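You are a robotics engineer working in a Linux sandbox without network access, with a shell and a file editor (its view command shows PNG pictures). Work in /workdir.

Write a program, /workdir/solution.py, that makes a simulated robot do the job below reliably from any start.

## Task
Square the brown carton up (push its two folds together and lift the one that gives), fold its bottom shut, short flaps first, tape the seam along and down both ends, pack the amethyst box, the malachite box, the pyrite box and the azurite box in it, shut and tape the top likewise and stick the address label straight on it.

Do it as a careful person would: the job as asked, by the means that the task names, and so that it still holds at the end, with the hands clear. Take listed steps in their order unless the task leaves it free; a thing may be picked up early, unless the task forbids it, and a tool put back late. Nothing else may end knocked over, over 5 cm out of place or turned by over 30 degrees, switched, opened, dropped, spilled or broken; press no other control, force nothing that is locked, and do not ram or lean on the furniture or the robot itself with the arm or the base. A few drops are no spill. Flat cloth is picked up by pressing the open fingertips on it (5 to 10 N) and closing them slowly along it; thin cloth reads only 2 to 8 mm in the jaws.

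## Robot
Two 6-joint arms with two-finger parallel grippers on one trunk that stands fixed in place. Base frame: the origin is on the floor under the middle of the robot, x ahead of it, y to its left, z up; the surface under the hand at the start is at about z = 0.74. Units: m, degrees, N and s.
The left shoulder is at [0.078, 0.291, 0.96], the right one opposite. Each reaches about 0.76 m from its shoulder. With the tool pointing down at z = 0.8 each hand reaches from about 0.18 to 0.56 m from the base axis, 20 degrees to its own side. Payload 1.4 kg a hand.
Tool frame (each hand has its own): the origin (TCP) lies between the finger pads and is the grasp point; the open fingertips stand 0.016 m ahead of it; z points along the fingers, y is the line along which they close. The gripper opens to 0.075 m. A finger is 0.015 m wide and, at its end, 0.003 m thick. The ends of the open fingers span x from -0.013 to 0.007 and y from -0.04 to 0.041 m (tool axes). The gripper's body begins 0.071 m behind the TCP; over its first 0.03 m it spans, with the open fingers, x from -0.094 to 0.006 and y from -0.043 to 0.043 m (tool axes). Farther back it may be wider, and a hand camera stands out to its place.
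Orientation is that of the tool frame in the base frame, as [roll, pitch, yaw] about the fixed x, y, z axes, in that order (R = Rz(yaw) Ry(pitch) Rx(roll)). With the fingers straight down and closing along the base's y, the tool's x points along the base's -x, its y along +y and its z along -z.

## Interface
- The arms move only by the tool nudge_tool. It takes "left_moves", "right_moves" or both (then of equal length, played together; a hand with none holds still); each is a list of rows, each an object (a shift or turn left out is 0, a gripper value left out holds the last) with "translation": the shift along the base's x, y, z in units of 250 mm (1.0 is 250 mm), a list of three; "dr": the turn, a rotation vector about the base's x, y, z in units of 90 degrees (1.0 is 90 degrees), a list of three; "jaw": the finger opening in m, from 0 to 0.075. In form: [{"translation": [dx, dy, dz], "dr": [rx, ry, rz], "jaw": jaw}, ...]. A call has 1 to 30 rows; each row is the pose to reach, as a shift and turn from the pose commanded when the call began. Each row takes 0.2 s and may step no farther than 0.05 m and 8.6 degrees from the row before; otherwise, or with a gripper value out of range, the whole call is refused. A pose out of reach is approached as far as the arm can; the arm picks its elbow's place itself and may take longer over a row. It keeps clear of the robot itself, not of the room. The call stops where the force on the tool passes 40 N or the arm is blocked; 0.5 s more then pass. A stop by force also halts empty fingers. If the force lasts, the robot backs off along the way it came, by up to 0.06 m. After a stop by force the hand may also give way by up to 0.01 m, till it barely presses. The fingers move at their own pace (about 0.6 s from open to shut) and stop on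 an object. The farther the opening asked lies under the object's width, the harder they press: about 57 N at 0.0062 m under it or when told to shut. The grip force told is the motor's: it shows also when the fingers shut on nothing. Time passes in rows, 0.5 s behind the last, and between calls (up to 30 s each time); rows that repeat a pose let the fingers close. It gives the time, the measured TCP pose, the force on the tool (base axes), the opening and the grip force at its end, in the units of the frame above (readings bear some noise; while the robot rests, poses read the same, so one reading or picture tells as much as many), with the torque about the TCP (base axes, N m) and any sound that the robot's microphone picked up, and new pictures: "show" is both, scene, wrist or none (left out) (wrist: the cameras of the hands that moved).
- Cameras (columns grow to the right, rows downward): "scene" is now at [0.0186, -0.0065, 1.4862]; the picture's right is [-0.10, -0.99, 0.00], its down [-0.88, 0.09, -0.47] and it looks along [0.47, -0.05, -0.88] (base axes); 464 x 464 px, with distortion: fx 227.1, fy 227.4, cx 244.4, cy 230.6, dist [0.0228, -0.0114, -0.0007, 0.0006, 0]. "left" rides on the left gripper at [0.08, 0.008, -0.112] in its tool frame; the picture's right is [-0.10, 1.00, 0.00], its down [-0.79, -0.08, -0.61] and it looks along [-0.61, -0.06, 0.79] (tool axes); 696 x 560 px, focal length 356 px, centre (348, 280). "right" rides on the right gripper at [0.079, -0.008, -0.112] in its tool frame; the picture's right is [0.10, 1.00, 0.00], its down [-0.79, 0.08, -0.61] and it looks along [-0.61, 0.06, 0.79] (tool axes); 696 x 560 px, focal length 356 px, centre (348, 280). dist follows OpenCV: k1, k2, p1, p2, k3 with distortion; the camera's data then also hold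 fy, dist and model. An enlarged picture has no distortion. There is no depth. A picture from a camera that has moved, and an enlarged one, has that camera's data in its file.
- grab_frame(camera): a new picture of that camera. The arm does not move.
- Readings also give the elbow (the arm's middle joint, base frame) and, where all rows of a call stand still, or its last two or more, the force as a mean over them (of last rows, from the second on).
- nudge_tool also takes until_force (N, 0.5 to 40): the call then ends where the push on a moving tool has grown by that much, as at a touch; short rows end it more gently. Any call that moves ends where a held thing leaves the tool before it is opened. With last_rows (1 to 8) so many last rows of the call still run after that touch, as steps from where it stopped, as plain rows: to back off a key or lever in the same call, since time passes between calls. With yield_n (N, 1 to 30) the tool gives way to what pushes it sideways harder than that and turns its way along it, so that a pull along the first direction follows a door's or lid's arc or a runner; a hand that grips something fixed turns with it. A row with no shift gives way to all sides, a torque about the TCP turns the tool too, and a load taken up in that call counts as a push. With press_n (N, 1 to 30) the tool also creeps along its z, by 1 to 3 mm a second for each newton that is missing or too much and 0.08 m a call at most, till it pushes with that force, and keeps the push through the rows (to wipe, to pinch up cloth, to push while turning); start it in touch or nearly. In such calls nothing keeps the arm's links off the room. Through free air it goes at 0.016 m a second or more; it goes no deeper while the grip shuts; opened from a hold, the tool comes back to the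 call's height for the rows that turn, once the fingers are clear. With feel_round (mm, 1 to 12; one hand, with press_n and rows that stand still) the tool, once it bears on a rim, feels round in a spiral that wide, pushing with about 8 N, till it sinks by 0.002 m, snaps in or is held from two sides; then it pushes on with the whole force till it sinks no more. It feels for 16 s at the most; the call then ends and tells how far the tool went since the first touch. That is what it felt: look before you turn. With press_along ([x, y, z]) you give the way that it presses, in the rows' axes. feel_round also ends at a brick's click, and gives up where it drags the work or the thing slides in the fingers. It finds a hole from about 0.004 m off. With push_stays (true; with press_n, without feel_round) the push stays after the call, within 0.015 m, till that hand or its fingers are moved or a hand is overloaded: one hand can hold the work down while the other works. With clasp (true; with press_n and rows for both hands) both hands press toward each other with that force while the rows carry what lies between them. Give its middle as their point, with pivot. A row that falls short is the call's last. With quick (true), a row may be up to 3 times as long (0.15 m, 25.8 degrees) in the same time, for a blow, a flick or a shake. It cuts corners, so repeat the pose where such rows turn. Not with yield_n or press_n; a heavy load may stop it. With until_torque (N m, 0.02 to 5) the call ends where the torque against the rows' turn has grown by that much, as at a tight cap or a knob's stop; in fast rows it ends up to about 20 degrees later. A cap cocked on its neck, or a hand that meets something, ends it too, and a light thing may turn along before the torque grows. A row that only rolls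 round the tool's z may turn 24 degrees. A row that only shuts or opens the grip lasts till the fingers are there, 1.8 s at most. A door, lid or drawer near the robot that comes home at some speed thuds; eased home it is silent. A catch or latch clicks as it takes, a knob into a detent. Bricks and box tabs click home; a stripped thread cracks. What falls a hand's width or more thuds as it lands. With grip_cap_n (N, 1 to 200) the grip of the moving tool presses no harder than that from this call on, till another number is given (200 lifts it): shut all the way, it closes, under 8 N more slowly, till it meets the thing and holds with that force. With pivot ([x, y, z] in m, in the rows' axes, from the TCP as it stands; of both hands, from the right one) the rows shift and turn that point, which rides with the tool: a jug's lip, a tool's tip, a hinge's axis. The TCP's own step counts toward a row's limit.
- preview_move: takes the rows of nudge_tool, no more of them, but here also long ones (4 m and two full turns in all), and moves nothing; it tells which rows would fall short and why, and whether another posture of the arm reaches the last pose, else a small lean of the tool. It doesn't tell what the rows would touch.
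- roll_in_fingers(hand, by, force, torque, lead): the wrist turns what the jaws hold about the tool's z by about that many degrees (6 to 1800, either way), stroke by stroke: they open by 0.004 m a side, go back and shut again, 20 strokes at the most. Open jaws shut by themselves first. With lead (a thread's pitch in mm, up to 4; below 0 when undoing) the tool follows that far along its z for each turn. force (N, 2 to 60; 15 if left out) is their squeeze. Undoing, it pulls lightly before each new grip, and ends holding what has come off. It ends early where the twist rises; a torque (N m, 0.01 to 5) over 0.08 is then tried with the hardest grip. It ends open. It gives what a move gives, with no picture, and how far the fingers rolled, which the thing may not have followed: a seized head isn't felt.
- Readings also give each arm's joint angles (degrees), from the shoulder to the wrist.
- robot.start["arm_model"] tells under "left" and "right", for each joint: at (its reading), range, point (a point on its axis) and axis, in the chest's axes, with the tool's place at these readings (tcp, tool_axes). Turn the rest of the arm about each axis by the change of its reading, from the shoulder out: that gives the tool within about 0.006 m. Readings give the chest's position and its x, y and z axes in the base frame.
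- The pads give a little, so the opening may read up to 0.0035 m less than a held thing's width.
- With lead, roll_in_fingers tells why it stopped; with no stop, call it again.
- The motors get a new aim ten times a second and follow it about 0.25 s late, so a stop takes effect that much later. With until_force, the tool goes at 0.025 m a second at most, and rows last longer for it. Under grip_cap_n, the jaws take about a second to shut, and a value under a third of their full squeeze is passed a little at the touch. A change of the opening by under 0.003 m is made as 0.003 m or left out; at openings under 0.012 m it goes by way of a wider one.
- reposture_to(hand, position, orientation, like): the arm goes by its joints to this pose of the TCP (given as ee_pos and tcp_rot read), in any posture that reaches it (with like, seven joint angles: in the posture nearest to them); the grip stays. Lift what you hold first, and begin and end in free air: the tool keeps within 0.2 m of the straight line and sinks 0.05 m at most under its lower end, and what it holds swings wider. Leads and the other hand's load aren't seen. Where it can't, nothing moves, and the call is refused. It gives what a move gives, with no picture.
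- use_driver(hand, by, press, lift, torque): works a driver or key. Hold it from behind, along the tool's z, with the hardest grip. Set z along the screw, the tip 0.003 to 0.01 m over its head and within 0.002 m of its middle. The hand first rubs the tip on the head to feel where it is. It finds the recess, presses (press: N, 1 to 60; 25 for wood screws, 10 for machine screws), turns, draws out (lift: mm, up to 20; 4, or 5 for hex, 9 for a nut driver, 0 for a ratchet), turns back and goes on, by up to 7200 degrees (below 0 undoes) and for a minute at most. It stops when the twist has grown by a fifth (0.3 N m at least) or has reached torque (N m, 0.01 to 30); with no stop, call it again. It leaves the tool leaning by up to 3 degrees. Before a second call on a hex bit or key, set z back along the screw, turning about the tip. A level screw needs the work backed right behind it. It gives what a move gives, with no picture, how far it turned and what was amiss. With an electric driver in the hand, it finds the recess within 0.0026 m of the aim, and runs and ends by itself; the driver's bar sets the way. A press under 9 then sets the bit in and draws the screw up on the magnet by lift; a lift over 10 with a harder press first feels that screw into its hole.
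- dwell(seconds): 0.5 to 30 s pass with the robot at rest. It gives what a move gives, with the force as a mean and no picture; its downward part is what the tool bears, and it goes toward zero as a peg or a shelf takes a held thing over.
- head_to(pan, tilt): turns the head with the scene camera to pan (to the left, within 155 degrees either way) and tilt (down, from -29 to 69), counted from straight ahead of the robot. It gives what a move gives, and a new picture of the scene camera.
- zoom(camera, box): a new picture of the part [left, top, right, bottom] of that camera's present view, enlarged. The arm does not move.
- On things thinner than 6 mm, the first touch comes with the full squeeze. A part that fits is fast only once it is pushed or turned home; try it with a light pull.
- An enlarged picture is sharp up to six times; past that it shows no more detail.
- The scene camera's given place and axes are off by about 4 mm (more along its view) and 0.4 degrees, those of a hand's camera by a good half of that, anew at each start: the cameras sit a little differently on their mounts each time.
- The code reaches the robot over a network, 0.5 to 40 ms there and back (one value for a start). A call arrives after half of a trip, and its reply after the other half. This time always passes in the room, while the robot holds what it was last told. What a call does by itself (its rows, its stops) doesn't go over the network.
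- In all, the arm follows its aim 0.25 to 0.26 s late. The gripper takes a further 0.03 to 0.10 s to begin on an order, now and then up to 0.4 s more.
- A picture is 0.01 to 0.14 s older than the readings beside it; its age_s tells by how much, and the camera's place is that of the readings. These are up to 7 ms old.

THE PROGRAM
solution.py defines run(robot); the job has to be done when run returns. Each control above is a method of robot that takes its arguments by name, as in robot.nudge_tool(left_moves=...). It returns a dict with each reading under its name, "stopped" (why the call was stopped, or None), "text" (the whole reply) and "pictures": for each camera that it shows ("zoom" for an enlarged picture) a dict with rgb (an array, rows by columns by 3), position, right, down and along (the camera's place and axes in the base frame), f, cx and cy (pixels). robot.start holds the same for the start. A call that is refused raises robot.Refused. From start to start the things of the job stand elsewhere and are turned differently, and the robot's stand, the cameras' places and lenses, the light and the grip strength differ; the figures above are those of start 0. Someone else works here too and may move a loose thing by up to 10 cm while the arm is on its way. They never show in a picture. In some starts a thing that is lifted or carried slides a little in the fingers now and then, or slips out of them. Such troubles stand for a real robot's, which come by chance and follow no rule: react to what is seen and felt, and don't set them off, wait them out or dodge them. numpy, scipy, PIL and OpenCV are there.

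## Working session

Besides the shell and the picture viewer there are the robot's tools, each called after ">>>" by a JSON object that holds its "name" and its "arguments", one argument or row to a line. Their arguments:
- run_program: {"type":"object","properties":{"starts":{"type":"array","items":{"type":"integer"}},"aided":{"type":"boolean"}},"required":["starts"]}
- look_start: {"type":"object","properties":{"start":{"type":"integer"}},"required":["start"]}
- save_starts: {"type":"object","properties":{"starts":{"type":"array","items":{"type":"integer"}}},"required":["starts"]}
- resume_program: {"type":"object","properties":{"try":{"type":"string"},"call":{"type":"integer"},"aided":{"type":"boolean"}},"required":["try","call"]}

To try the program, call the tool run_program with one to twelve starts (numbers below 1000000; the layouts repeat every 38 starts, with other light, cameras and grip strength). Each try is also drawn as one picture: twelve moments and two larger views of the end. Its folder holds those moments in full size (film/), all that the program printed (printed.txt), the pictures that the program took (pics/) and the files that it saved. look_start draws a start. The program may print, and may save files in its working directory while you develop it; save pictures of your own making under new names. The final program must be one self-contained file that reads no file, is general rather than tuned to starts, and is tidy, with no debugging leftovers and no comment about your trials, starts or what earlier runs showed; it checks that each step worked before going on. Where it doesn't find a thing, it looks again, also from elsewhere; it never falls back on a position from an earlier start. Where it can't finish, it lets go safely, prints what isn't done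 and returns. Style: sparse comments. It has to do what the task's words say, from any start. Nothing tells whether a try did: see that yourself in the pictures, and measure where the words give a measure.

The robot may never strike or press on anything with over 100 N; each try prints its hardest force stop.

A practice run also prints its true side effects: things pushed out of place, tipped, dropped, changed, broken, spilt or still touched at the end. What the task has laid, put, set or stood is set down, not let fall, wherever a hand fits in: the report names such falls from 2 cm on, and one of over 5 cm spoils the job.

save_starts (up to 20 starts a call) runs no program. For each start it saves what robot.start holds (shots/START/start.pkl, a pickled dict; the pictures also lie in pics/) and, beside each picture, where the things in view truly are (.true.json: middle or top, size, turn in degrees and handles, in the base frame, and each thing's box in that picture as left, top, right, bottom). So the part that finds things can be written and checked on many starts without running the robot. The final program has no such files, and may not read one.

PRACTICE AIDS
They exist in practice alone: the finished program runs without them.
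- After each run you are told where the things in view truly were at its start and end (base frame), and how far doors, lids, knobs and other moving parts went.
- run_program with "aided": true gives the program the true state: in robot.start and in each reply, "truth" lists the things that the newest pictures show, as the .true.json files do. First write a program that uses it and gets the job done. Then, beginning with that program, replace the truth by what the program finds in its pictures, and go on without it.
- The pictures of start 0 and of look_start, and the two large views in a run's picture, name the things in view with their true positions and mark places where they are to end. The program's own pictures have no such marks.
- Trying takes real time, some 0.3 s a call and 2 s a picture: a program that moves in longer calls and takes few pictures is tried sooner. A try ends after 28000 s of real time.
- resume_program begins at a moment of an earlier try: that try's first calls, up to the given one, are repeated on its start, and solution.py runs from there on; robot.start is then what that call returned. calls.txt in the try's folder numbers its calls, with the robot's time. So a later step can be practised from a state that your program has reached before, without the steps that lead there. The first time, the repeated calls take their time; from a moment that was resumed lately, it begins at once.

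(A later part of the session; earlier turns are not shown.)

```bash
cd /workdir && cat src/f_open.py src/g_flaps.py
```

```text
# ------------------------------------------------------ opening the carton

class Folds:
    """Fingertips at both folds of the flat carton.

    It only gives to a push between its two layers. At the fold that stays, closed tips on the table meet that
    height; at the other, the hand leans with its fingers a little apart, one on the table and one at the fold.
    """
    JAW = 0.012

    def __init__(self, bot, carton, along, lean=26):
        self.bot, self.carton, self.along, self.lean = bot, carton, along, lean
        self.stay, self.lift = ('right', 'left') if carton.turned else ('left', 'right')
        self.side = SIDE[self.stay]
        self.across = carton.right * self.side
        self.foot = carton.place((along, 0, TABLE)) - self.across * 0.175
        self.at = {self.stay: vec(-0.003, -0.003 * self.side, 0.016), self.lift: vec(-0.003, (self.JAW / 2 + 0.003) * self.side, 0.016)}
        self.floor = {self.stay: 0.003, self.lift: 0.008}

    def points(self, angle, out=0.0):
        fold = self.foot + self.across * (0.21 + 0.14 * cos(angle) + out) + UP * 0.14 * sin(angle)
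        return {self.stay: self.foot - self.across * out + UP * self.floor[self.stay], self.lift: fold + UP * self.floor[self.lift]}

    def pose(self, hand, P, side, force):
        return self.bot.pose(hand, P, down(self.carton.yaw, 0, -side * SIDE[hand]), self.JAW * (hand == self.lift), self.at[hand], force)

    def goal(self, angle, force=0.0, out=0.0, up=0.0, bear=0.0):
        P = self.points(angle, out)
        push = unit(P[self.stay] - P[self.lift]) * force - UP * bear * 0.6 * (angle == 0)
        return {self.stay: self.pose(self.stay, P[self.stay] + UP * up, np.interp(angle, (30, 80), (26, 34)), self.across * force - UP * bear),
                self.lift: self.pose(self.lift, P[self.lift] + UP * up, self.lean, push)}

    def corner(self, angle, force, up=0.0):
        """The lifting hand alone, bearing down on its fold once that is past square."""
        push = -(UP + self.across * 0.35 * (angle < 125)) * force
        return {self.lift: self.pose(self.lift, self.points(angle)[self.lift] + UP * up, np.interp(angle, (92, 125), (self.lean, 12)), push)}

    def span(self):
        return np.linalg.norm(self.bot.point('left', self.at['left']) - self.bot.point('right', self.at['right']))

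    def balls(self):
        balls = [self.bot.balls(h, pose) for h, pose in self.goal(0, out=0.02).items()]
        return np.vstack([m for m, _ in balls]), np.concatenate([r for _, r in balls])

    def reach(self):
        goals = (self.goal(0, up=0.04), self.goal(10, 20), self.goal(92, 4), self.corner(120, 6), self.corner(138, 6))
        return min(room(h, pose) for goal in goals for h, pose in goal.items())


def between(a, b, t):
    return replace(a, centre=a.centre + (b.centre - a.centre) * t, yaw=a.yaw + (b.yaw - a.yaw) * t)


def opened(flat):
    return replace(flat, centre=flat.centre + flat.right * (0.07 if flat.turned else -0.07), stance='lying')


def plan_folds(job):
    """Where the flat is best opened, and the balls that fill the room which this takes."""
    bot, flat, fixed = job.bot, job.carton, job.blocks(job.carton, *job.boxes.values())
    side = -1 if flat.turned else 1
    ideal = job.spot + vec(0.02, -0.03 - 0.07 * side, 0)
    rim = dots(rectangle(0.118, 0.177, TABLE + 0.005), 0.025)[0]
    leaning = np.array([(x, (0.18 + d) * side, TABLE + d) for x in np.linspace(-0.118, 0.118, 9) for d in (0.015, 0.033, 0.055, 0.075)])

    def rate(there, along):
        folds = Folds(bot, there, along)
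        clasp = Clasp(opened(there).middle + there.ahead * -0.026 * side, there.yaw, -22 if side > 0 else 6).goal(bot, out=0.025, up=0.03)
        card = np.vstack([between(flat, there, t).place(rim) for t in (0.35, 0.7, 1)] + [there.place(leaning)])
        middles, radii = folds.balls()
        balls = np.vstack([middles, card]), np.r_[radii, np.full(len(card), -0.006)]
        reach = min(folds.reach(), *(room(h, pose) + 4 for h, pose in clasp.items()))
        cost = (sum(gap(*balls, box.blocks()) < 0.012 for box in job.boxes.values())
                + 300 * max(0, 0.016 - gap(*balls, fixed)) + 0.3 * max(0, 10 - reach)
                + 100 * max(0, job.table_from + 0.07 - min(there.centre[0], folds.foot[0] + 0.045))
                + 4 * apart(there.centre, ideal) + 0.01 * abs(there.yaw) + 3 * abs(along) + 0.4 * (there is not flat))
        return cost, folds, balls
    places = [flat] + [replace(flat, centre=ideal + vec(x, y, 0), yaw=yaw) for x in np.arange(-0.08, 0.061, 0.02)
                       for y in np.arange(-0.1, 0.101, 0.02) for yaw in (-12, 0, 12)]
    return min((rate(there, along) for there in places for along in (-0.035, 0)), key=lambda r: r[0])[1:]


def on_flat(bot, flat, force=np.zeros(3), up=0.0):
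    """Closed fingertips on top of the flat carton."""
    goal = {}
    for h, s in SIDE.items():
        P = flat.place((-0.03, 0.075 * s, TABLE + 0.013 + up))
        more = np.clip((apart(P, (0.06, 0.3 * s)) - 0.45) * 8, 0, 1)
        goal[h] = bot.pose(h, P, down(0, 8 + 12 * more, -(22 + 6 * more) * s), 0, vec(0, 0, 0.016), force)
    return goal


def slide_flat(job, there):
    bot, flat = job.bot, job.carton
    job.travel(on_flat(bot, flat, up=0.03))
    bot.settle(*HANDS)
    press = -UP * 4
    drag = press + (there.centre - flat.centre) / max(apart(there.centre, flat.centre), 0.02) * 3.5
    bot.go(on_flat(bot, flat), on_flat(bot, flat, press), step=0.008)
    bot.go(*[on_flat(bot, between(flat, there, t), drag) for t in np.linspace(0, 1, 5)], step=0.01)
    bot.go(on_flat(bot, there, press / 2), on_flat(bot, there), on_flat(bot, there, up=0.04), step=0.01)
    job.carton = there


def come_to_folds(job):
    """Makes room, slides the flat to its place and brings the hands over its folds."""
    for _ in range(4):
        folds, balls = plan_folds(job)
        if clear_boxes(job, balls):
            continue
        for _ in range(3):
            if job.carton.differs(folds.carton, 0.009, 4):
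                slide_flat(job, folds.carton)
            job.travel(folds.goal(0, out=0.02, up=0.06))
            job.bot.settle(*HANDS)
            job.carton, score = fit(job.look(level(job.carton.centre, 0.76), 0.55), job.carton, 0.04, 10)
            if score < 0.42 or not job.carton.differs(folds.carton, 0.011, 5):
                break
        if score >= 0.42 and job.boxes_stay():
            return Folds(job.bot, job.carton, folds.along, (26, 24, 28, 22, 27)[job.attempt % 5])
        job.look_round()
    raise Trouble('there is no room to open the carton')


def push_open(job):
    bot, folds = job.bot, come_to_folds(job)
    stay, lift = folds.stay, folds.lift

    def give_up(why, *angles):
        bot.go(*[folds.goal(a, 6, bear=2) for a in angles], folds.goal(0), folds.goal(0, out=0.015), step=0.012)
        raise Trouble(why)
    bot.go(folds.goal(0, out=0.02, up=0.012), hold=1)
    bot.go(folds.goal(0, out=0.02, up=-0.008), step=0.007)
    felt = {h: bot.point(h, folds.at[h])[2] - TABLE for h in HANDS}
    if any(felt[h] > folds.floor[h] + 0.007 + 0.002 * job.attempt for h in HANDS):
        raise Trouble('something lies under the fingers')
    folds.floor = felt
    bot.go(folds.goal(0, 2, bear=2.5), folds.goal(0, 5, bear=3), folds.goal(0, 8, bear=5), step=0.008)
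    flat = folds.span()
    for angle, force, bear in ((5, 14, 5), (6, 20 + min(job.attempt, 3), 5), (16, 17, 4), (30, 12, 3), (45, 8, 2)):
        if folds.span() < 0.312 - 0.0005 * angle:
            give_up('a finger slipped off its fold')
        bot.go(folds.goal(angle, force, bear=bear), step=0.012, turn=4)
    if flat - folds.span() < 0.012:
        give_up('the carton did not open', 30, 15, 0)
    bot.go(*[folds.goal(angle, force, bear=2) for angle, force in ((60, 6), (75, 5), (92, 4))], step=0.012, turn=4)
    job.expect(opened(job.carton))

    # Leaned well past square for a while, the creases spring back to square.
    corner = folds.corner
    bot.go(corner(94, 9), step=0.01, hold=2)
    bot.go({stay: folds.goal(92, out=0.012)[stay]}, {stay: folds.goal(92, out=0.025, up=0.05)[stay]})
    job.park(stay)
    bot.go(corner(105, 8), corner(120, 6), corner(132, 6), corner(138, 6), step=0.012)
    bot.wait(10)
    bot.go(corner(125, 3), corner(110, 0, 0.002), corner(95, 0, 0.004), corner(85, 0, 0.008), corner(80, 0, 0.05), step=0.012)


def square_up(job):
    if job.carton.stance == 'flat':
        push_open(job)
    job.park()
    job.see_carton()


@dataclass(frozen=True, eq=False)
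class Clasp:
    """Closed fingertips on both end walls.

    pitch turns the hands about the line between them. The right one is set off by askew and the left one
    against it, so that their push shears the carton.
    """
    point: np.ndarray
    yaw: float
    pitch: float = 0.0
    askew: tuple = (0, 0, 0)

    def goal(self, bot, force=0.0, out=0.0, up=0.0, bear=0.0):
        goal, turn = {}, rot(UP, self.yaw)
        for h, s in SIDE.items():
            P = self.point + turn @ (EY * (LENGTH / 2 + 0.0025 + out) - self.askew) * s + UP * up
            goal[h] = bot.pose(h, P, turn @ rot(EY, self.pitch) @ down(0, 0, -32 * s), 0, vec(0, -0.003 * s, 0.015),
                               turn @ EY * -s * force + UP * bear)
        return goal


def take_by_ends(job, grip, force, **how):
    """Clasps the carton at a point that is counted from its middle."""
    def clasp():
        return Clasp(job.carton.middle + rot(UP, job.carton.yaw) @ grip, job.carton.yaw, **how)
    bot = job.bot
    job.hover(lambda: clasp().goal(bot, out=0.025), 0.03)
    bot.go(clasp().goal(bot, out=0.02))
    bot.settle(*HANDS)
    bot.go(clasp().goal(bot), clasp().goal(bot, force), step=0.008)
    return clasp()


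def let_go(bot, clasp):
    bot.go(clasp.goal(bot), clasp.goal(bot, out=0.025), step=0.01)
    bot.go(clasp.goal(bot, out=0.035, up=0.03))


def lay_down(job):
    """Tips the standing carton ahead on to its far wall.

    The wrists turn just as fast as it rises on its edge, so it is all one whether it turns with them or swings between
    the fingertips.
    """
    bot, force = job.bot, 3.5
    there = replace(job.carton, centre=job.spot + EX * max(0.025, job.table_from + 0.135 - job.spot[0]), yaw=0, skew=0,
                    stance='lying', turned=False)
    grip = vec(-0.028, 0, -0.007 if job.carton.flaps[NEAR] > 45 else 0.004)
    end = there.middle + rot(EY, 90) @ grip
    edge = level(there.middle - EX * (WALL / 2 + FLAP), TABLE)

    def arc(angle):
        return edge + rot(EY, angle - 90) @ (end - edge)

    def utmost(point, yaw, pitches):
        fine = [p for p in pitches if min(room(h, pose) for h, pose in Clasp(point, yaw, p).goal(bot, out=0.03, up=0.03).items()) > 4]
        return fine[0] if fine else pitches[-1]
    first = utmost(job.carton.middle + rot(UP, job.carton.yaw) @ grip, job.carton.yaw, np.arange(-39, -10, 3))
    turn = min(57, utmost(end, 0, np.arange(21, 0, -3)) - first)
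    start = take_by_ends(job, grip, force, pitch=first)
    job.expect(there)
    print('   tip', first, turn, tstate(bot))
    rise = [Clasp(level(start.point + (arc(46) - start.point) * t, arc(min(turn * t, 42))[2] + 0.01), start.yaw * (1 - t), first + turn * t)
            for t in np.linspace(0, 1, 9)[1:]]
    bot.go(*[clasp.goal(bot, force, bear=0.25) for clasp in rise], step=0.008, turn=4)
    roll = [Clasp(P, 0, first + turn) for P in (arc(46), arc(58), arc(72) - UP * 0.003, end + UP * 0.018, end - vec(0.025, 0, 0.003))]
    for clasp in roll:
        bot.go(clasp.goal(bot, force, bear=-0.5), step=0.008)
    let_go(bot, roll[-1])
    job.recognise()
    if job.carton.stance != 'lying':
        raise Trouble('the carton did not tip over')


def raise_up(job, **state):
    """Stands the lying carton on its far end, holding it by the upper flap at its near end."""
    bot, there = job.bot, replace(job.carton, centre=job.spot, yaw=0, skew=0, **state)
    lead, sag = 25, 0.02
    corner = vec(there.middle[2] - TABLE, 0, -(WIDTH + CARD) / 2)

    def hold(angle, up=0.0, back=0.0, jaw=None):
        """Up to the hand's own lead the carton rises on its edge; from there on it hangs free."""
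        t, lying = max(0, (angle - lead) / (90 - lead)), job.carton
        tipped = lying.middle + rot(UP, lying.yaw) @ (corner - rot(EY, min(angle, lead)) @ corner)
        middle = level(tipped + (there.middle - tipped) * t, TABLE - (rot(EY, angle) @ corner)[2] + sag + up)
        turn = rot(UP, lying.yaw * (1 - t))
        R = turn @ rot(EY, max(angle, lead)) @ frame(heading(-45), UP)
        return {'left': bot.pose('left', middle + turn @ rot(EY, angle) @ vec(-0.088, 0.025, WIDTH / 2) - R[:, 2] * back, R, jaw)}
    job.hover(lambda: hold(0, back=0.08, jaw=0.075), 0)
    bot.go(hold(0, -0.008, 0.05))
    bot.settle('left')
    bot.go(hold(0, -0.012), step=0.012)
    bot.grip('left', 0, rows=7, grip_cap_n=9)
    job.expect(there)
    bot.go(hold(lead / 3), hold(lead * 2 / 3), hold(lead), step=0.008)
    if not 0.0005 < bot.grip('left', 0, grip_cap_n=30) < 0.008:
        raise Trouble('the flap is not in the fingers')
    for angles in ((lead, 40, 50), (60, 70), (80,)):
        bot.go(*[hold(a, 0.016) for a in angles], step=0.01, turn=4)
    bot.go(hold(92, 0.006), hold(90, -0.018), step=0.006, turn=4, hold=1)
    bot.go(hold(90, -0.018, jaw=0.03), hold=3)
    bot.go(hold(90, -0.012, 0.065), step=0.012)
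    job.recognise()
    if job.carton.stance == 'lying':
        raise Trouble('the carton does not stand')


def stand_up(job):
    """A carton that lay with its bottom away from the robot needs two more quarter turns."""
    while job.carton.stance == 'lying' or job.carton.turned:
        if job.carton.stance == 'lying':
            raise_up(job, stance='bottom up')
        else:
            lay_down(job)
    straighten(job)


def turn_upright(job):
    if job.carton.stance == 'bottom up':
        straighten(job)
        lay_down(job)
    if job.carton.stance == 'lying':
        raise_up(job, stance='upright', flaps=UNFOLDED)


def straighten(job, yaw=0.0, within=7.0):
    """Slides the standing carton back to the work spot, and square, where it has drifted."""
    for _ in range(3):
        skew = job.carton.skew
        if not job.carton.differs(Thing(job.spot, yaw), 0.018, within) and -5 < skew < 12:
            return
        askew = EX * (0.018 if skew < -3 else 0.005 * (job.carton.stance == 'bottom up' and skew < 6))
        take_by_ends(job, np.zeros(3), 3, pitch=-14, askew=askew)
        job.carton = replace(job.carton, centre=job.spot, yaw=yaw, skew=0)
        there = Clasp(job.carton.middle, yaw, -14, askew)
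        job.bot.go(there.goal(job.bot, 3), step=0.01, turn=3)
        let_go(job.bot, there)
        job.see_carton()


def cheeks(bot, M, yaw, force=0.0, out=0.0):
    """Closed fingertips on both long walls, for any yaw from 0 to -180."""
    def through(*values):
        return np.interp(-yaw, (0, 90, 180), values)
    more = max(0, M[0] - 0.39) * 250
    axes = {'left': down(through(0, -10, 0), through(22, 18, 25 + more), through(-33, -35, -47)),
            'right': down(0, through(5 + more, 10, 22), 33)}
    return {h: bot.pose(h, M - heading(yaw) * SIDE[h] * (WIDTH / 2 + 0.008 + out) - UP * 0.018, axes[h], 0,
                        force=heading(yaw) * SIDE[h] * force) for h in HANDS}


def turn_round(job):
    """Turns the shut carton till its taped end is on the left."""
    bot = job.bot

    def taped_yaw():
        pic = job.see_carton()
        return job.carton.yaw - 180 * (not seam_is_taped(pic, job.carton, (0.07, 0.09)))
    if job.attempt and wrap(taped_yaw() + 90) < -50:
        return straighten(job)
    yaw = wrap(taped_yaw() + 90) - 90 if job.attempt else job.carton.yaw
    job.hover(lambda: cheeks(bot, job.carton.at(), yaw + wrap(job.carton.yaw - yaw, 180), out=0.025), 0.045)
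    M, yaw = job.carton.at(), yaw + wrap(job.carton.yaw - yaw, 180)
    there = level(job.spot, M[2])
    bot.go(cheeks(bot, M, yaw, out=0.025))
    bot.settle(*HANDS)
    job.carton = replace(job.carton, yaw=90)
    job.expect(replace(job.carton, centre=job.spot, yaw=2))
    bot.go(cheeks(bot, M, yaw), cheeks(bot, M, yaw, 3), step=0.012)
    bot.go(*[cheeks(bot, M + (there - M) * t, yaw + (-196 - yaw) * t, 3) for t in np.linspace(0, 1, 30)[1:]], turn=7)
    free = cheeks(bot, there, -196, out=0.02)
    bot.go(free, {h: raised(pose, 0.045) for h, pose in free.items()}, step=0.015)
    job.park()
    job.recognise()
    if abs(wrap(taped_yaw() + 180)) > 40:
        raise Trouble('the carton did not turn round')
    straighten(job)


# ------------------------------------------------------------------- flaps

def short_flaps(bot, carton, angle, force):
    """The inner fingertip of each open hand on its short flap."""
    goal, reach = {}, np.interp(angle, (30, 80), (0.056, 0.046))
    for h in HANDS:
        s = SIDE[h]
        inward = carton.right * s
        way, push = inward * sin(angle) + UP * cos(angle), inward * cos(angle) - UP * sin(angle)
        R = down(carton.yaw, 14, -s * np.interp(angle, (30, 110), (24, 4)))
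        goal[h] = bot.pose(h, carton.at(-s * LENGTH / 2, -0.022, -0.004) + way * reach - push * 0.006, R, 0.075,
                           vec(-0.003, -s * 0.039, 0.013), push * force)
    return goal


def fold_short_flaps(job):
    """Folds both in and nips each to its wall for a while, which sets the crease so far that they stay down."""
    bot = job.bot
    straighten(job)
    job.hover(lambda: short_flaps(bot, job.carton, -25, 0), 0.03)
    carton = job.carton
    job.expect(replace(carton, flaps=TUCKED))

    def nip(depth, jaw, force):
        return {h: bot.pose(h, carton.at(-SIDE[h] * 0.102, -0.022, -depth), down(carton.yaw, 14, -4 * SIDE[h]), jaw, force=-UP * force)
                for h in HANDS}
    bot.go(short_flaps(bot, carton, -20, 0))
    bot.settle(*HANDS)
    bot.go(*[short_flaps(bot, carton, a, f) for a, f in ((-5, 0), (5, 2), (20, 3.5), (40, 4), (60, 4.5), (80, 4.5), (100, 4), (125, 4))], step=0.01)
    for jaw in (0.055, 0.03, 0.014):
        bot.go(nip(0.036, jaw, 2), hold=2, grip_cap_n=12)
    bot.wait(12)
    bot.go(nip(0.03, 0.075, 1), hold=3)
    bot.go(*[short_flaps(bot, carton, a, 0) for a in (110, 90, 70)], step=0.008)
    bot.go({h: bot.shifted(h, UP * 0.06) for h in HANDS})
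    job.park()
    pic = job.see_carton()
    print('   short', [flap_angle(pic, job.carton, k) for k in (LEFT, RIGHT)])
    if min(flap_angle(pic, job.carton, k) for k in (LEFT, RIGHT)) < 60:
        raise Trouble('a short flap is not down')


@dataclass(frozen=True)
class Pinch:
    """A hand's hold on the side edge of a long flap: near is 1 for the near flap, -1 for the far one.

    slant: how steeply the fingers come down along the upright flap. flip: which of them is inside.
    """
    hand: str
    near: int
    slant: float
    flip: int

    def pose(self, bot, carton, angle, back=0.0, jaw=None, lead=0.0):
        """lead rolls the hand farther than the flap."""
        s, inward = SIDE[self.hand], carton.ahead * self.near
        way, led = (inward * sin(a) + UP * cos(a) for a in (angle, angle + lead))
        R = frame(carton.right * s * cos(self.slant) - led * sin(self.slant), np.cross(led, carton.right) * self.flip)
        return bot.pose(self.hand, carton.at(-s * 0.084, -self.near * WIDTH / 2) + way * 0.05 - R[:, 2] * back, R, jaw)

    def margin(self, bot, carton, blocks):
        poses = [self.pose(bot, carton, angle, back, 0.04, lead) for angle, back, lead in ((0, 0.05, 10), (0, 0, 10), (45, 0.05, 0), (78, 0, 8))]
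        reach = min(room(self.hand, pose) for pose in poses)
        return reach if reach < 0 else min(reach, 1000 * min(gap(*bot.balls(self.hand, pose), blocks) for pose in poses))


def best_pinches(job, carton):
    """A pinch for each hand, and the least margin of the two."""
    blocks, plans = job.blocks(job.carton) + [TABLE_TOP], []
    for near in (1, -1):
        rated = [max(((pinch.margin(job.bot, carton, blocks) - pinch.slant / 30, pinch) for pinch in
                      (Pinch(h, near * s, slant, flip) for slant in range(0, 51, 5) for flip in (1, -1))), key=lambda r: r[0])
                 for h, s in SIDE.items()]
        plans.append((min(margin for margin, _ in rated), [pinch for _, pinch in rated]))
    return max(plans, key=lambda plan: plan[0])


def fold_long_flaps(job):
    """Rolls them in with the wrists and holds them, which leaves them half shut."""
    bot = job.bot
    margin, pinches = best_pinches(job, job.carton)
    if margin < 4:
        straighten(job, max(range(-20, 21, 5), key=lambda yaw: best_pinches(job, replace(job.carton, centre=job.spot, yaw=yaw))[0]), 3)
        margin, pinches = best_pinches(job, job.carton)
    print('   pinch', round(margin, 1), [(p.near, p.slant, p.flip) for p in pinches])

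    def standing(pic):
        print('   long', [flap_angle(pic, job.carton, k) for k in (NEAR, FAR)])
        return [pinch for pinch in pinches if flap_angle(pic, job.carton, NEAR if pinch.near > 0 else FAR) < 24]

    def goal(*where, **how):
        return {pinch.hand: pinch.pose(bot, job.carton, *where, **how) for pinch in pinches}
    pinches = standing(job.see_carton()) if job.attempt else pinches
    if pinches:
        job.hover(lambda: goal(0, 0.05, 0.04, 10), 0)
        bot.go(goal(0, 0.035, lead=10))
        bot.settle(*goal(0))
        bot.go(goal(0, lead=10), step=0.01)
        bot.settle(*goal(0))
        job.expect(replace(job.carton, flaps=AJAR))
        bot.go(goal(0, jaw=0.0015, lead=10), hold=6, grip_cap_n=200)
        for angle in (10, 30, 50, 65, 78):
            bot.go(goal(angle - 5, lead=8), goal(angle, lead=8), step=0.008, turn=4)
        bot.wait(15)
        bot.go(goal(65), goal(55), goal(45), step=0.008, turn=4)
        bot.go(goal(45, jaw=0.02), hold=3)
        bot.go(goal(45, 0.05), step=0.012)
        job.park()
    if standing(job.see_carton(flaps=AJAR)):
        raise Trouble('a long flap still stands up')
```

```bash
cd /workdir && cat src/i_tape.py src/j_label.py
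```

```text
# -------------------------------------------------------------------- tape

GUN_WEIGHT, GUN_BALANCE = UP * 4.5, vec(0.02, -0.005, -0.003)
GUN_BALLS = np.array([(*(ROLL + heading(a) * 0.028), 0.028) for a in range(0, 360, 60)]
                     + [(0.105, -0.025, 0, 0.028), (0.135, -0.04, 0, 0.028), (0.14, -0.005, 0, 0.028)]
                     + [(x, -0.017, 0, 0.015) for x in (-0.14, -0.11)])


@dataclass(frozen=True, eq=False)
class GunGrip:
    """Where the right hand holds the handle, and its axes, in those of the gun."""
    at: np.ndarray
    axes: np.ndarray

    def pose(self, bot, origin, G, jaw=None, push=None):
        """Without a push the table bears the gun."""
        P, R = origin + G @ self.at, G @ self.axes
        if push is None:
            return {'right': bot.pose('right', P, R, jaw, np.zeros(3))}
        torque = np.cross(G @ (ROLLER - self.at), push) + np.cross(G @ (GUN_BALANCE - self.at), GUN_WEIGHT)
        return {'right': bot.pose('right', P, R, jaw, np.zeros(3), push + GUN_WEIGHT, torque)}

    def over(self, bot, gun, up=0.0, jaw=None, held=False):
        return self.pose(bot, gun.place(UP * (GUN_Z + up)), rot(UP, gun.yaw), jaw, np.zeros(3) if held else None)

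    def reach(self, bot, gun):
        return min(room('right', self.over(bot, gun, up, held=held)['right']) for up, held in ((0, False), (0.06, False), (0.05, True)))

    def in_hand(self, point):
        return (point - self.at) @ self.axes


# The wrist can bring the gun to the carton only with the second grip, and it takes that only on a gun that points well to the left.
CARRYING = [GunGrip(vec(-0.07, -0.017, 0), down(0, lean)) for lean in (20, 8, 32, -4)]
WORKING = GunGrip(vec(-0.055, -0.017, 0), down(0, 12) @ rot(UP, 180))


def take_gun(job, grip):
    bot = job.bot
    for _ in range(3):
        job.travel(grip.over(bot, job.gun, 0.06, 0.06))
        bot.settle('right')
        seen, score = fit(job.look_from('right'), job.gun, 0.022, 10, 0.012)
        print('   gun', round(score, 2), mm(seen.centre - job.gun.centre), round(seen.yaw - job.gun.yaw))
        if score > 0.4:
            break
        job.look_round()
    else:
        raise Trouble('the tape gun does not stay put')
    bot.go(grip.over(bot, seen, 0.025))
    bot.settle('right')
    bot.go(grip.over(bot, seen), step=0.012)
    if abs(bot.grip('right', 0, rows=6, grip_cap_n=200) - 0.021) > 0.005:
        bot.grip('right', 0.06)
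        raise Trouble('the tape gun is not in the fingers')
    job.gun, job.gun_grip = None, grip
    bot.load['right'] = (np.column_stack([grip.in_hand(GUN_BALLS[:, :3]), GUN_BALLS[:, 3]]),)
    bot.go(grip.over(bot, seen, 0.005, held=True), grip.over(bot, seen, 0.03, held=True), step=0.015)


def put_gun(job, there):
    bot, grip = job.bot, job.gun_grip
    job.travel(grip.over(bot, there, 0.03, held=True), pace=0.03)
    bot.go(grip.over(bot, there, 0.002, held=True), grip.over(bot, there), step=0.008)
    bot.load['right'] = ()
    job.gun, job.gun_grip = there, None
    bot.grip('right', 0.06)
    bot.go(grip.over(bot, there, 0.06), step=0.02)


def move_gun(job, there):
    take_gun(job, max(CARRYING, key=lambda grip: min(grip.reach(job.bot, job.gun), grip.reach(job.bot, there), 10)))
    put_gun(job, there)


def gun_stand(job):
    """Where the gun lies between its uses."""
    def cost(gun):
        return (max(0, 12 - WORKING.reach(job.bot, gun)) + max(0, 12 - CARRYING[0].reach(job.bot, gun)) + 0.02 * gun.yaw
                + 200 * max(0, 0.26 - distance(job.spot, gun)) + 300 * max(0, job.table_from + 0.08 - gun.centre[0])
                + 10 * apart(gun.centre, job.gun_home.centre))
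    return min((Gun(vec(x, y, 0), yaw) for x in np.arange(0.38, 0.57, 0.03) for y in np.arange(-0.53, -0.35, 0.03)
                for yaw in (42, 50, 60)), key=cost)


def rolling(bot, carton, right, up, push=np.zeros(3), off=np.zeros(3)):
    """The gun head down, its roller at this place in the plane of the seam."""
    G = rot(carton.ahead, 5) @ np.column_stack([-UP, carton.right, -carton.ahead])
    return WORKING.pose(bot, carton.at(right, 0, up) + off - G @ ROLLER, G, push=push)


def holding(bot, carton, up, jaw, force):
    """The left hand with a finger on each long flap."""
    return {'left': bot.pose('left', carton.at(-0.01, 0, up), down(carton.yaw - 90, 40), jaw, vec(-0.003, 0, 0.015), force)}


def find_bias(job, pic, end, seen):
    """What the roller is off its reading: a light touch on the seam tells its height, and the picture the rest."""
    bot, heights = job.bot, []
    for up in np.arange(0.05, -0.03, -0.007):
        bot.go(rolling(bot, job.carton, 0.05, up, off=end - seen))
        heights.append(bot.point('right', WORKING.in_hand(ROLLER))[2])
        if len(heights) > 3 and heights[-3] - heights[-1] < 0.004:
            bot.go(rolling(bot, job.carton, 0.06, up + 0.045), rolling(bot, job.carton, 0.17, up + 0.04))
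            print('   touch', mm(np.array(heights) - job.carton.hinge))
            return end - pic.point(pic.pixel(seen), end[2] - heights[-1] + job.carton.hinge + CARD + ROLLER_RADIUS)
    raise Trouble('the roller does not meet the carton')


def stroke(job):
    """Rolls up the right end wall and along the seam past its middle."""
    bot = job.bot
    wall, top = LENGTH / 2 + 0.0025 + ROLLER_RADIUS, CARD + ROLLER_RADIUS
    job.travel(rolling(bot, job.carton, 0.21, 0.05), pace=0.03)
    job.see_carton()
    bot.go(rolling(bot, job.carton, 0.17, -0.03))
    end = bot.point('right', WORKING.in_hand(ROLLER + UP * 0.025))
    pic = job.look(end, 0.2)
    seen = find_roller(pic, end)
    if seen is None:
        raise Trouble('the roller of the tape gun is not to be seen')

    job.travel(holding(bot, job.carton, 0.08, 0.075, np.zeros(3)))
    bot.settle('left')
    bot.go(*[holding(bot, job.carton, up, jaw, -UP * force) for up, jaw, force in
             ((0.04, 0.075, 0), (0.034, 0.062, 6), (0.024, 0.048, 11), (0.012, 0.038, 13), (0.002, 0.036, 17))], step=0.008, hold=1)
    job.see_carton(flaps=SHUT)
    carton, lag = job.carton, np.zeros(3)
    bot.go(rolling(bot, carton, 0.16, 0.055))
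    bias = find_bias(job, pic, end, seen)
    print('   roller', mm(end - seen), mm(bias))

    def miss(right, up):
        return carton.at(right, 0, up) + bias - bot.point('right', WORKING.in_hand(ROLLER))

    def gun(right, up, inward=0.0, downward=0.0):
        return rolling(bot, carton, right, up, -carton.right * inward - UP * downward, bias + lag)

    def both(right, up, inward=0.0, downward=0.0):
        return {**gun(right, up, inward, downward), **holding(bot, carton, 0.002, 0.036, carton.right * inward - UP * 17)}

    def bring(right, up):
        for _ in range(3):
            bot.go(both(right, up), step=0.015)
            if np.linalg.norm(miss(right, up)) < 0.005:
                break
            lag[:] = np.clip(lag + miss(right, up), -0.03, 0.03)
        lag[:] = carton.ahead * (lag @ carton.ahead)
    bot.go(gun(wall + 0.03, -0.03))
    bring(wall + 0.015, -0.046)
    bot.go(both(wall, -0.046), both(wall, -0.046, 6.5), step=0.008, hold=1)
    bot.go(both(wall, -0.002, 6.5), step=0.005, hold=1)
    bot.go(both(wall + 0.004, 0), both(wall, top + 0.024), step=0.01)
    bring(0.095, top + 0.014)
    bot.go(both(0.095, top), both(0.095, top, 0, 7), step=0.008, hold=1)
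    if miss(0.095, top)[2] > 0.022:
        raise Trouble('the roller slid off the end')
    bot.go(both(0.03, top, 1, 7.5), step=0.006)
    bot.go(holding(bot, carton, 0.004, 0.036, -UP * 8), holding(bot, carton, 0.01, 0.036, np.zeros(3)),
           holding(bot, carton, 0.04, 0.036, np.zeros(3)), step=0.015)
    job.park('left')
    bot.go(gun(-0.045, top, 0, 7.5), step=0.006)
    bot.go(gun(-0.04, top), gun(-0.02, top + 0.04), step=0.012)
    bot.go(gun(0.2, 0.06))


def end_is_taped(job):
    bot, carton = job.bot, job.carton
    job.travel({'right': bot.pose('right', carton.at(0.115, 0, 0.045), down(carton.yaw + 90, 25), 0.075)})
    bot.settle('right')
    close = job.look_from('right')
    job.park()
    pic = job.see_carton()
    return taped_depth(close, job.carton) > 0.04 and seam_is_taped(pic, job.carton, np.arange(-0.01, 0.096, 0.015))


def tape_end(job):
    stand = gun_stand(job)
    straighten(job)
    job.park('left')
    if job.gun.differs(stand, 0.04, 20) or WORKING.reach(job.bot, job.gun) < 3:
        move_gun(job, stand)
    take_gun(job, WORKING)
    stroke(job)
    put_gun(job, stand)
    if not end_is_taped(job):
        raise Trouble('the tape did not take')


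def return_gun(job):
    job.gun = job.find('tape gun', find_gun, job.gun, 0.4)
    if job.gun.differs(job.gun_home, 0.02, 10):
        move_gun(job, job.gun_home)
        job.park()
        job.gun = job.find('tape gun', find_gun, job.gun, 0.4)
    if job.gun.differs(job.gun_home, 0.03, 18):
        raise Trouble('the tape gun is not back in its place')


# ------------------------------------------------------------------- label

def pinching(bot, P, yaw, jaw=None):
    """The left hand slanting down to P with one finger over the other."""
    return {'left': bot.pose('left', P, frame(heading(yaw) * cos(30) - UP * sin(30), -UP), jaw, vec(-0.003, 0, 0.016))}


def take_label(job):
    bot = job.bot

    def at(label, inward, up=0.0, jaw=None):
        return pinching(bot, label.place((inward - LABEL[0] / 2, 0, LABEL_Z + up)), label.yaw, jaw)
    job.park()
    for _ in range(3):
        job.label = job.find('label', find_label, job.label, 0.35)
        job.travel(at(job.label, -0.035, 0.03, 0.03))
        bot.go(at(job.label, -0.025, 0.005))
        bot.settle('left')
        seen, score = fit(job.look_from('left'), job.label, 0.018, 10, 0.014)
        print('   label', round(score, 2), mm(seen.centre - job.label.centre), round(seen.yaw - job.label.yaw))
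        if score > 0.5:
            break
        job.park()
    else:
        raise Trouble('the label does not stay put')
    bot.go(at(seen, -0.012))
    bot.settle('left')
    bot.go(at(seen, 0.016), step=0.008)
    bot.grip('left', 0, rows=6, grip_cap_n=200)
    job.label_state = 'held'
    bot.go(*[at(seen, inward, up) for inward, up in ((0, 0.005), (-0.02, 0.01), (-0.05, 0.02), (-0.09, 0.045), (-0.11, 0.09))], step=0.01)


def lay_label(job):
    """Lays it along the seam; the right hand presses it on before the left lets go."""
    bot, twist = job.bot, 0.0

    def lay(right, up, jaw=None):
        return pinching(bot, job.carton.at(right - 0.043, 0, up + 0.002), job.carton.yaw - 90 - twist, jaw)
    job.travel(lay(0.02, 0.09), pace=0.025)
    bot.settle('left')
    job.see_carton()
    job.travel(lay(0.02, 0.085))
    bot.settle('left')
    yaw = held_label_yaw(job.look(job.carton.at(0, 0, 0.05), 0.3), bot.point('left'), job.carton.yaw - 90)
    if yaw is None:
        job.label_state = 'on its feeder'
        raise Trouble('the label is not in the fingers')
    twist = yaw - job.carton.yaw + 90
    print('   twist', round(twist, 1))
    bot.go(*[lay(right, up) for right, up in ((0.022, 0.07), (0.012, 0.05), (0.004, 0.03), (0, 0.012), (0, 0.006))], step=0.008)
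    job.label_state = 'laid'
    press_label(job, 0.035)
    bot.go(lay(0, 0.008, 0.01), hold=3)
    bot.go(lay(-0.04, 0.012), step=0.006)
    bot.go(lay(-0.08, 0.06))


def press_label(job, right):
    def tip(up, force=0.0):
        return {'right': job.bot.pose('right', job.carton.at(right, 0, up + 0.002), down(job.carton.yaw, 10, 25), 0, force=-UP * force)}
    job.bot.go({'right': job.bot.shifted('right', UP * 0.05)})
    job.travel(tip(0.035))
    job.bot.go(tip(0.004), tip(0, 5), step=0.012)


def stick_label(job):
    if job.label_state == 'on its feeder':
        straighten(job)
        take_label(job)
    if job.label_state == 'held':
        lay_label(job)
    job.park('left')
    for right in (0, -0.04):
        press_label(job, right)
    job.bot.go({'right': job.bot.shifted('right', UP * 0.07)})
    job.park()
    label = find_label([job.see_carton()], job.carton.hinge + 0.003)
    print('   stuck', label and (mm(label.centre - job.carton.centre), round(label.yaw - job.carton.yaw)))
    if label is None or apart(label.centre, job.carton.centre) > 0.04 or abs(wrap(label.yaw - job.carton.yaw + 90, 180)) > 10:
        raise Trouble('the label is not straight on the carton')
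```

```bash
cd /workdir && cat src/h_boxes.py
```

```text
# ------------------------------------------------------------------- boxes

GRIP_AT = vec(0, 0, 0.008)
GRIP_Z = TABLE + BOX[2] - 0.006


@dataclass(frozen=True)
class Grip:
    """A way to take a box; turn is counted from fingers that close across its width."""
    hand: str
    turn: float
    lean: float = 0.0
    side: float = 0.0

    @property
    def span(self):
        return BOX[1] if self.turn % 180 == 0 else BOX[0]

    def pose(self, bot, box, back=0.0, jaw=None, force=None):
        R = down(box.yaw + self.turn, self.lean, self.side)
        return bot.pose(self.hand, box.place(UP * GRIP_Z) - unit(R[:, 2] - UP) * back, R, jaw, GRIP_AT, force)

    def margin(self, bot, box, blocks):
        """Above 0 where the hand can reach the box so and keeps clear of the blocks."""
        poses = [self.pose(bot, box, back, min(self.span + 0.022, 0.075)) for back in (0, 0.055)]
        reach = min(room(self.hand, pose) for pose in poses)
        if reach < 0:
            return reach - 100
        return min(reach - 5, 1000 * min(gap(*bot.balls(self.hand, pose), blocks) for pose in poses) - 6)

    def merit(self, bot, box, blocks):
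        return min(self.margin(bot, box, blocks), 4) - abs(self.lean) / 15 - abs(self.side) / 8 - (self.hand == 'right') - (self.span > 0.05)


PACKING_GRIPS = [Grip('left', turn, lean) for turn in (0, 180) for lean in (0, 8, -8)]
OTHER_GRIPS = [Grip(hand, turn, lean, side) for hand in HANDS for turn in (0, 180, 90, -90)
               for lean in (0, 15, -15, 30, -30, 42) for side in (0, 12, -12, 22, -22)]


def take_box(job, name, grips):
    """Lifts a box, with the hand's own camera for the last of the way; gives the grip."""
    bot = job.bot
    for _ in range(3):
        box = job.boxes[name]
        grip = max(grips, key=lambda g: g.merit(bot, box, job.blocks(box)))
        hand, jaw = grip.hand, min(grip.span + 0.022, 0.075)
        if grip.margin(bot, box, job.blocks(box)) < -12:
            raise Trouble(f'the {name} box cannot be reached')
        job.park(*(h for h in HANDS if h != hand))
        job.travel({hand: grip.pose(bot, box, 0.055, jaw)})
        bot.settle(hand)
        pic = job.look_from(hand)
        seen, score = fit(pic, box, 0.022, 12, 0.012)
        if score > 0.55 and shows_box(pic, name, seen):
            break
        job.look_round()
    else:
        raise Trouble(f'the {name} box does not stay put')
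    bot.go({hand: grip.pose(bot, seen, 0.028, jaw)})
    bot.settle(hand)
    bot.go({hand: grip.pose(bot, seen, 0, jaw)}, step=0.01)
    bot.settle(hand)
    bot.grip(hand, 0, rows=7, grip_cap_n=12)
    if abs(bot.width(hand) - grip.span) > 0.007:
        bot.grip(hand, jaw)
        raise Trouble(f'the {name} box is not in the fingers')
    R = grip.pose(bot, seen)[1]
    corners = np.array([(x, y, z) for x in (-0.02, 0.02) for y in (-0.011, 0.011) for z in (-0.013, -0.003)])
    bot.load[hand] = (np.column_stack([corners @ rot(UP, seen.yaw).T @ R + GRIP_AT, np.full(8, 0.014)]),)
    del job.boxes[name]
    job.held_box = seen, grip
    bot.go({hand: grip.pose(bot, seen, 0.055)}, step=0.012)
    return grip


def check_held(job, grip):
    if abs(job.bot.width(grip.hand) - grip.span) > 0.007:
        raise Trouble('a box slipped from the fingers')


def plan_move(job, name, balls):
    """A place for a box where it is out of the way and easy to take, and a grip that brings it there."""
    bot, box = job.bot, job.boxes[name]
    near, crowded = job.blocks(box), job.blocks(box) + room_for_work(job)
    pic = job.look((0.4, 0.2, TABLE), 0.7)
    plain = cv2.blur(((np.abs(pic.light) < 0.55) & (np.abs(pic.yellow - 0.35) < 0.2)).astype(np.float32), (3, 3))
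    patch = np.array([(x, y, TABLE) for x in np.linspace(-0.04, 0.04, 7) for y in np.linspace(-0.04, 0.04, 7)])

    def cost(trial):
        nearest = min(distance(trial.centre, other) for other in (job.label, job.gun, *job.boxes.values()) if other is not box)
        if trial.centre[0] < job.table_from + 0.05 or nearest < 0.055 or distance(trial.centre, job.carton) < 0.04:
            return np.inf
        seen = trial.place(patch)[pic.shows(trial.place(patch), job.blocks())]
        return (apart(trial.centre, (0.36, 0.2)) + 2 * max(0, 0.085 - nearest) + in_the_way(job, trial, balls, crowded, 0.008)
                + (1 - pic.sample(plain, seen).mean() if len(seen) > 20 else 0.2))
    places = [Box(vec(x, y, 0), yaw) for x in np.arange(0.22, 0.55, 0.025) for y in np.arange(-0.05, 0.43, 0.025) for yaw in (0, -45)]
    places = sorted(((cost(trial), trial) for trial in places), key=lambda rated: rated[0])
    plans = []
    for grip in sorted(OTHER_GRIPS, key=lambda g: -g.merit(bot, box, near))[:8]:
        fits = ((price, there) for price, trial in places if price < np.inf
                for there in (trial, replace(trial, yaw=trial.yaw + 180)) if grip.margin(bot, there, near) > 0)
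        price, there = next(fits, (np.inf, None))
        plans.append((price - 0.05 * grip.merit(bot, box, near), there, grip))
    price, there, grip = min(plans, key=lambda plan: plan[0])
    if there is None:
        raise Trouble(f'there is no free place for the {name} box')
    return there, grip


def room_for_work(job):
    return Carton(job.spot, 0, 'upright').blocks()


def in_the_way(job, box, balls, blocks, spare=0.0):
    return (gap(*balls, box.blocks()) < 0.012 + spare or distance(job.spot, box) < 0.145 + spare
            or max(grip.margin(job.bot, box, blocks) for grip in PACKING_GRIPS) < spare * 400)


def put_box(job, there, grip):
    bot, hand = job.bot, grip.hand
    job.travel({hand: grip.pose(bot, there, 0.055)}, pace=0.025)
    check_held(job, grip)
    bot.go({hand: grip.pose(bot, there, 0.012)}, {hand: grip.pose(bot, there, 0, force=-UP * 3)}, step=0.008)
    bot.load[hand] = ()
    bot.grip(hand, min(grip.span + 0.02, 0.075))
    bot.go({hand: grip.pose(bot, there, 0.06)}, step=0.015)


def clear_boxes(job, balls=(np.zeros((1, 3)), 0.0)):
    """Moves the boxes that lie in the way, or where they could not be taken for packing; tells whether there were any."""
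    moved = False
    for name in sorted(job.boxes, key=lambda n: apart(job.boxes[n].centre, (0.06, 0.3))):
        if in_the_way(job, job.boxes[name], balls, job.label.blocks() + room_for_work(job)):
            job.park()
            there, grip = plan_move(job, name, balls)
            put_box(job, there, take_box(job, name, [grip]))
            job.boxes[name], moved = there, True
    if moved:
        job.look_round()
    return moved


PACKING_YAW = 30
# Row, and how far to the right a box goes down and is let go: the second of a row slides up to the first.
# So all keep to the middle, where the short flaps don't reach.
SLOTS = ((-1, 0.022, 0.022), (-1, -0.05, -0.028), (1, 0.022, 0.022), (1, -0.05, -0.028))


def stow_pose(bot, grip, carton, row, right, outward, height):
    """The left hand with its camera outside the nearer long wall, leaning only as far as its reach asks."""
    P = carton.at(right, outward * row, height - carton.hinge)
    for side in range(0, 29, 2):
        pose = bot.pose('left', P, rot(carton.ahead, -side) @ down(carton.yaw - 90 * (1 + row), grip.lean), None, GRIP_AT)
        if room('left', pose) > 6:
            break
    return {'left': pose}


def stow(job, grip, row, first, last):
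    bot = job.bot
    rest, over = GRIP_Z + 0.008, (-0.015, 0.012, 0.96)

    def path(carton, *points):
        return [stow_pose(bot, grip, carton, row, *point) for point in points]

    def rise(carton, right):
        bot.go(*path(carton, (right, 0.037, 0.81), (right, 0.035, 0.85), (right / 2, 0.022, 0.895), over), step=0.015)
    for _ in range(3):
        job.travel(path(job.carton, over)[0], pace=0.025)
        bot.settle('left')
        check_held(job, grip)
        seen, score = fit_rim(job.look_from('left'), job.carton)
        print('   stow', round(score, 2), mm(rot(UP, -seen.yaw) @ (seen.centre - job.carton.centre)), round(seen.yaw - job.carton.yaw))
        if score > 0.28:
            bot.go(*path(seen, (first / 2, 0.012, 0.925), (first, 0.022, 0.895), (first, 0.036, 0.855)), step=0.015)
            bot.settle('left')
            bot.go(*path(seen, (first, 0.038, 0.82), (first, 0.037, rest + 0.013)), step=0.008, hold=1)
            print('   at', mm(rot(UP, -seen.yaw) @ (bot.point('left', GRIP_AT) - seen.centre)))
            if bot.point('left', GRIP_AT)[2] - seen.centre[2] < rest + 0.026:
                break
            rise(seen, first)
        job.park('left')
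        job.see_carton()
    else:
        raise Trouble('a box does not go into the carton')
    bot.go(*path(seen, (last, 0.036, rest + 0.013), (last, 0.036, rest - 0.003)), step=0.006)
    print('   at', mm(rot(UP, -seen.yaw) @ (bot.point('left', GRIP_AT) - seen.centre)))
    check_held(job, grip)
    bot.load['left'] = ()
    bot.grip('left', BOX[1] + 0.007, rows=5)
    rise(seen, last)
    return job.look_from('left'), seen


def pack(job):
    straighten(job, PACKING_YAW)
    job.look_round()
    while job.boxes:
        margins = {name: max(grip.margin(job.bot, box, job.blocks(box)) for grip in PACKING_GRIPS) for name, box in job.boxes.items()}
        name = max(margins, key=margins.get)
        if margins[name] < -3 and clear_boxes(job):
            continue
        close = stow(job, take_box(job, name, PACKING_GRIPS), *SLOTS[len(job.packed)])
        print('   in', inside(job.bot))
        job.park()
        if not (lies_inside(job.see_carton(), job.carton, name) or lies_inside(*close, name)):
            raise Trouble(f'the {name} box is not in the carton')
        job.packed.append(name)
```

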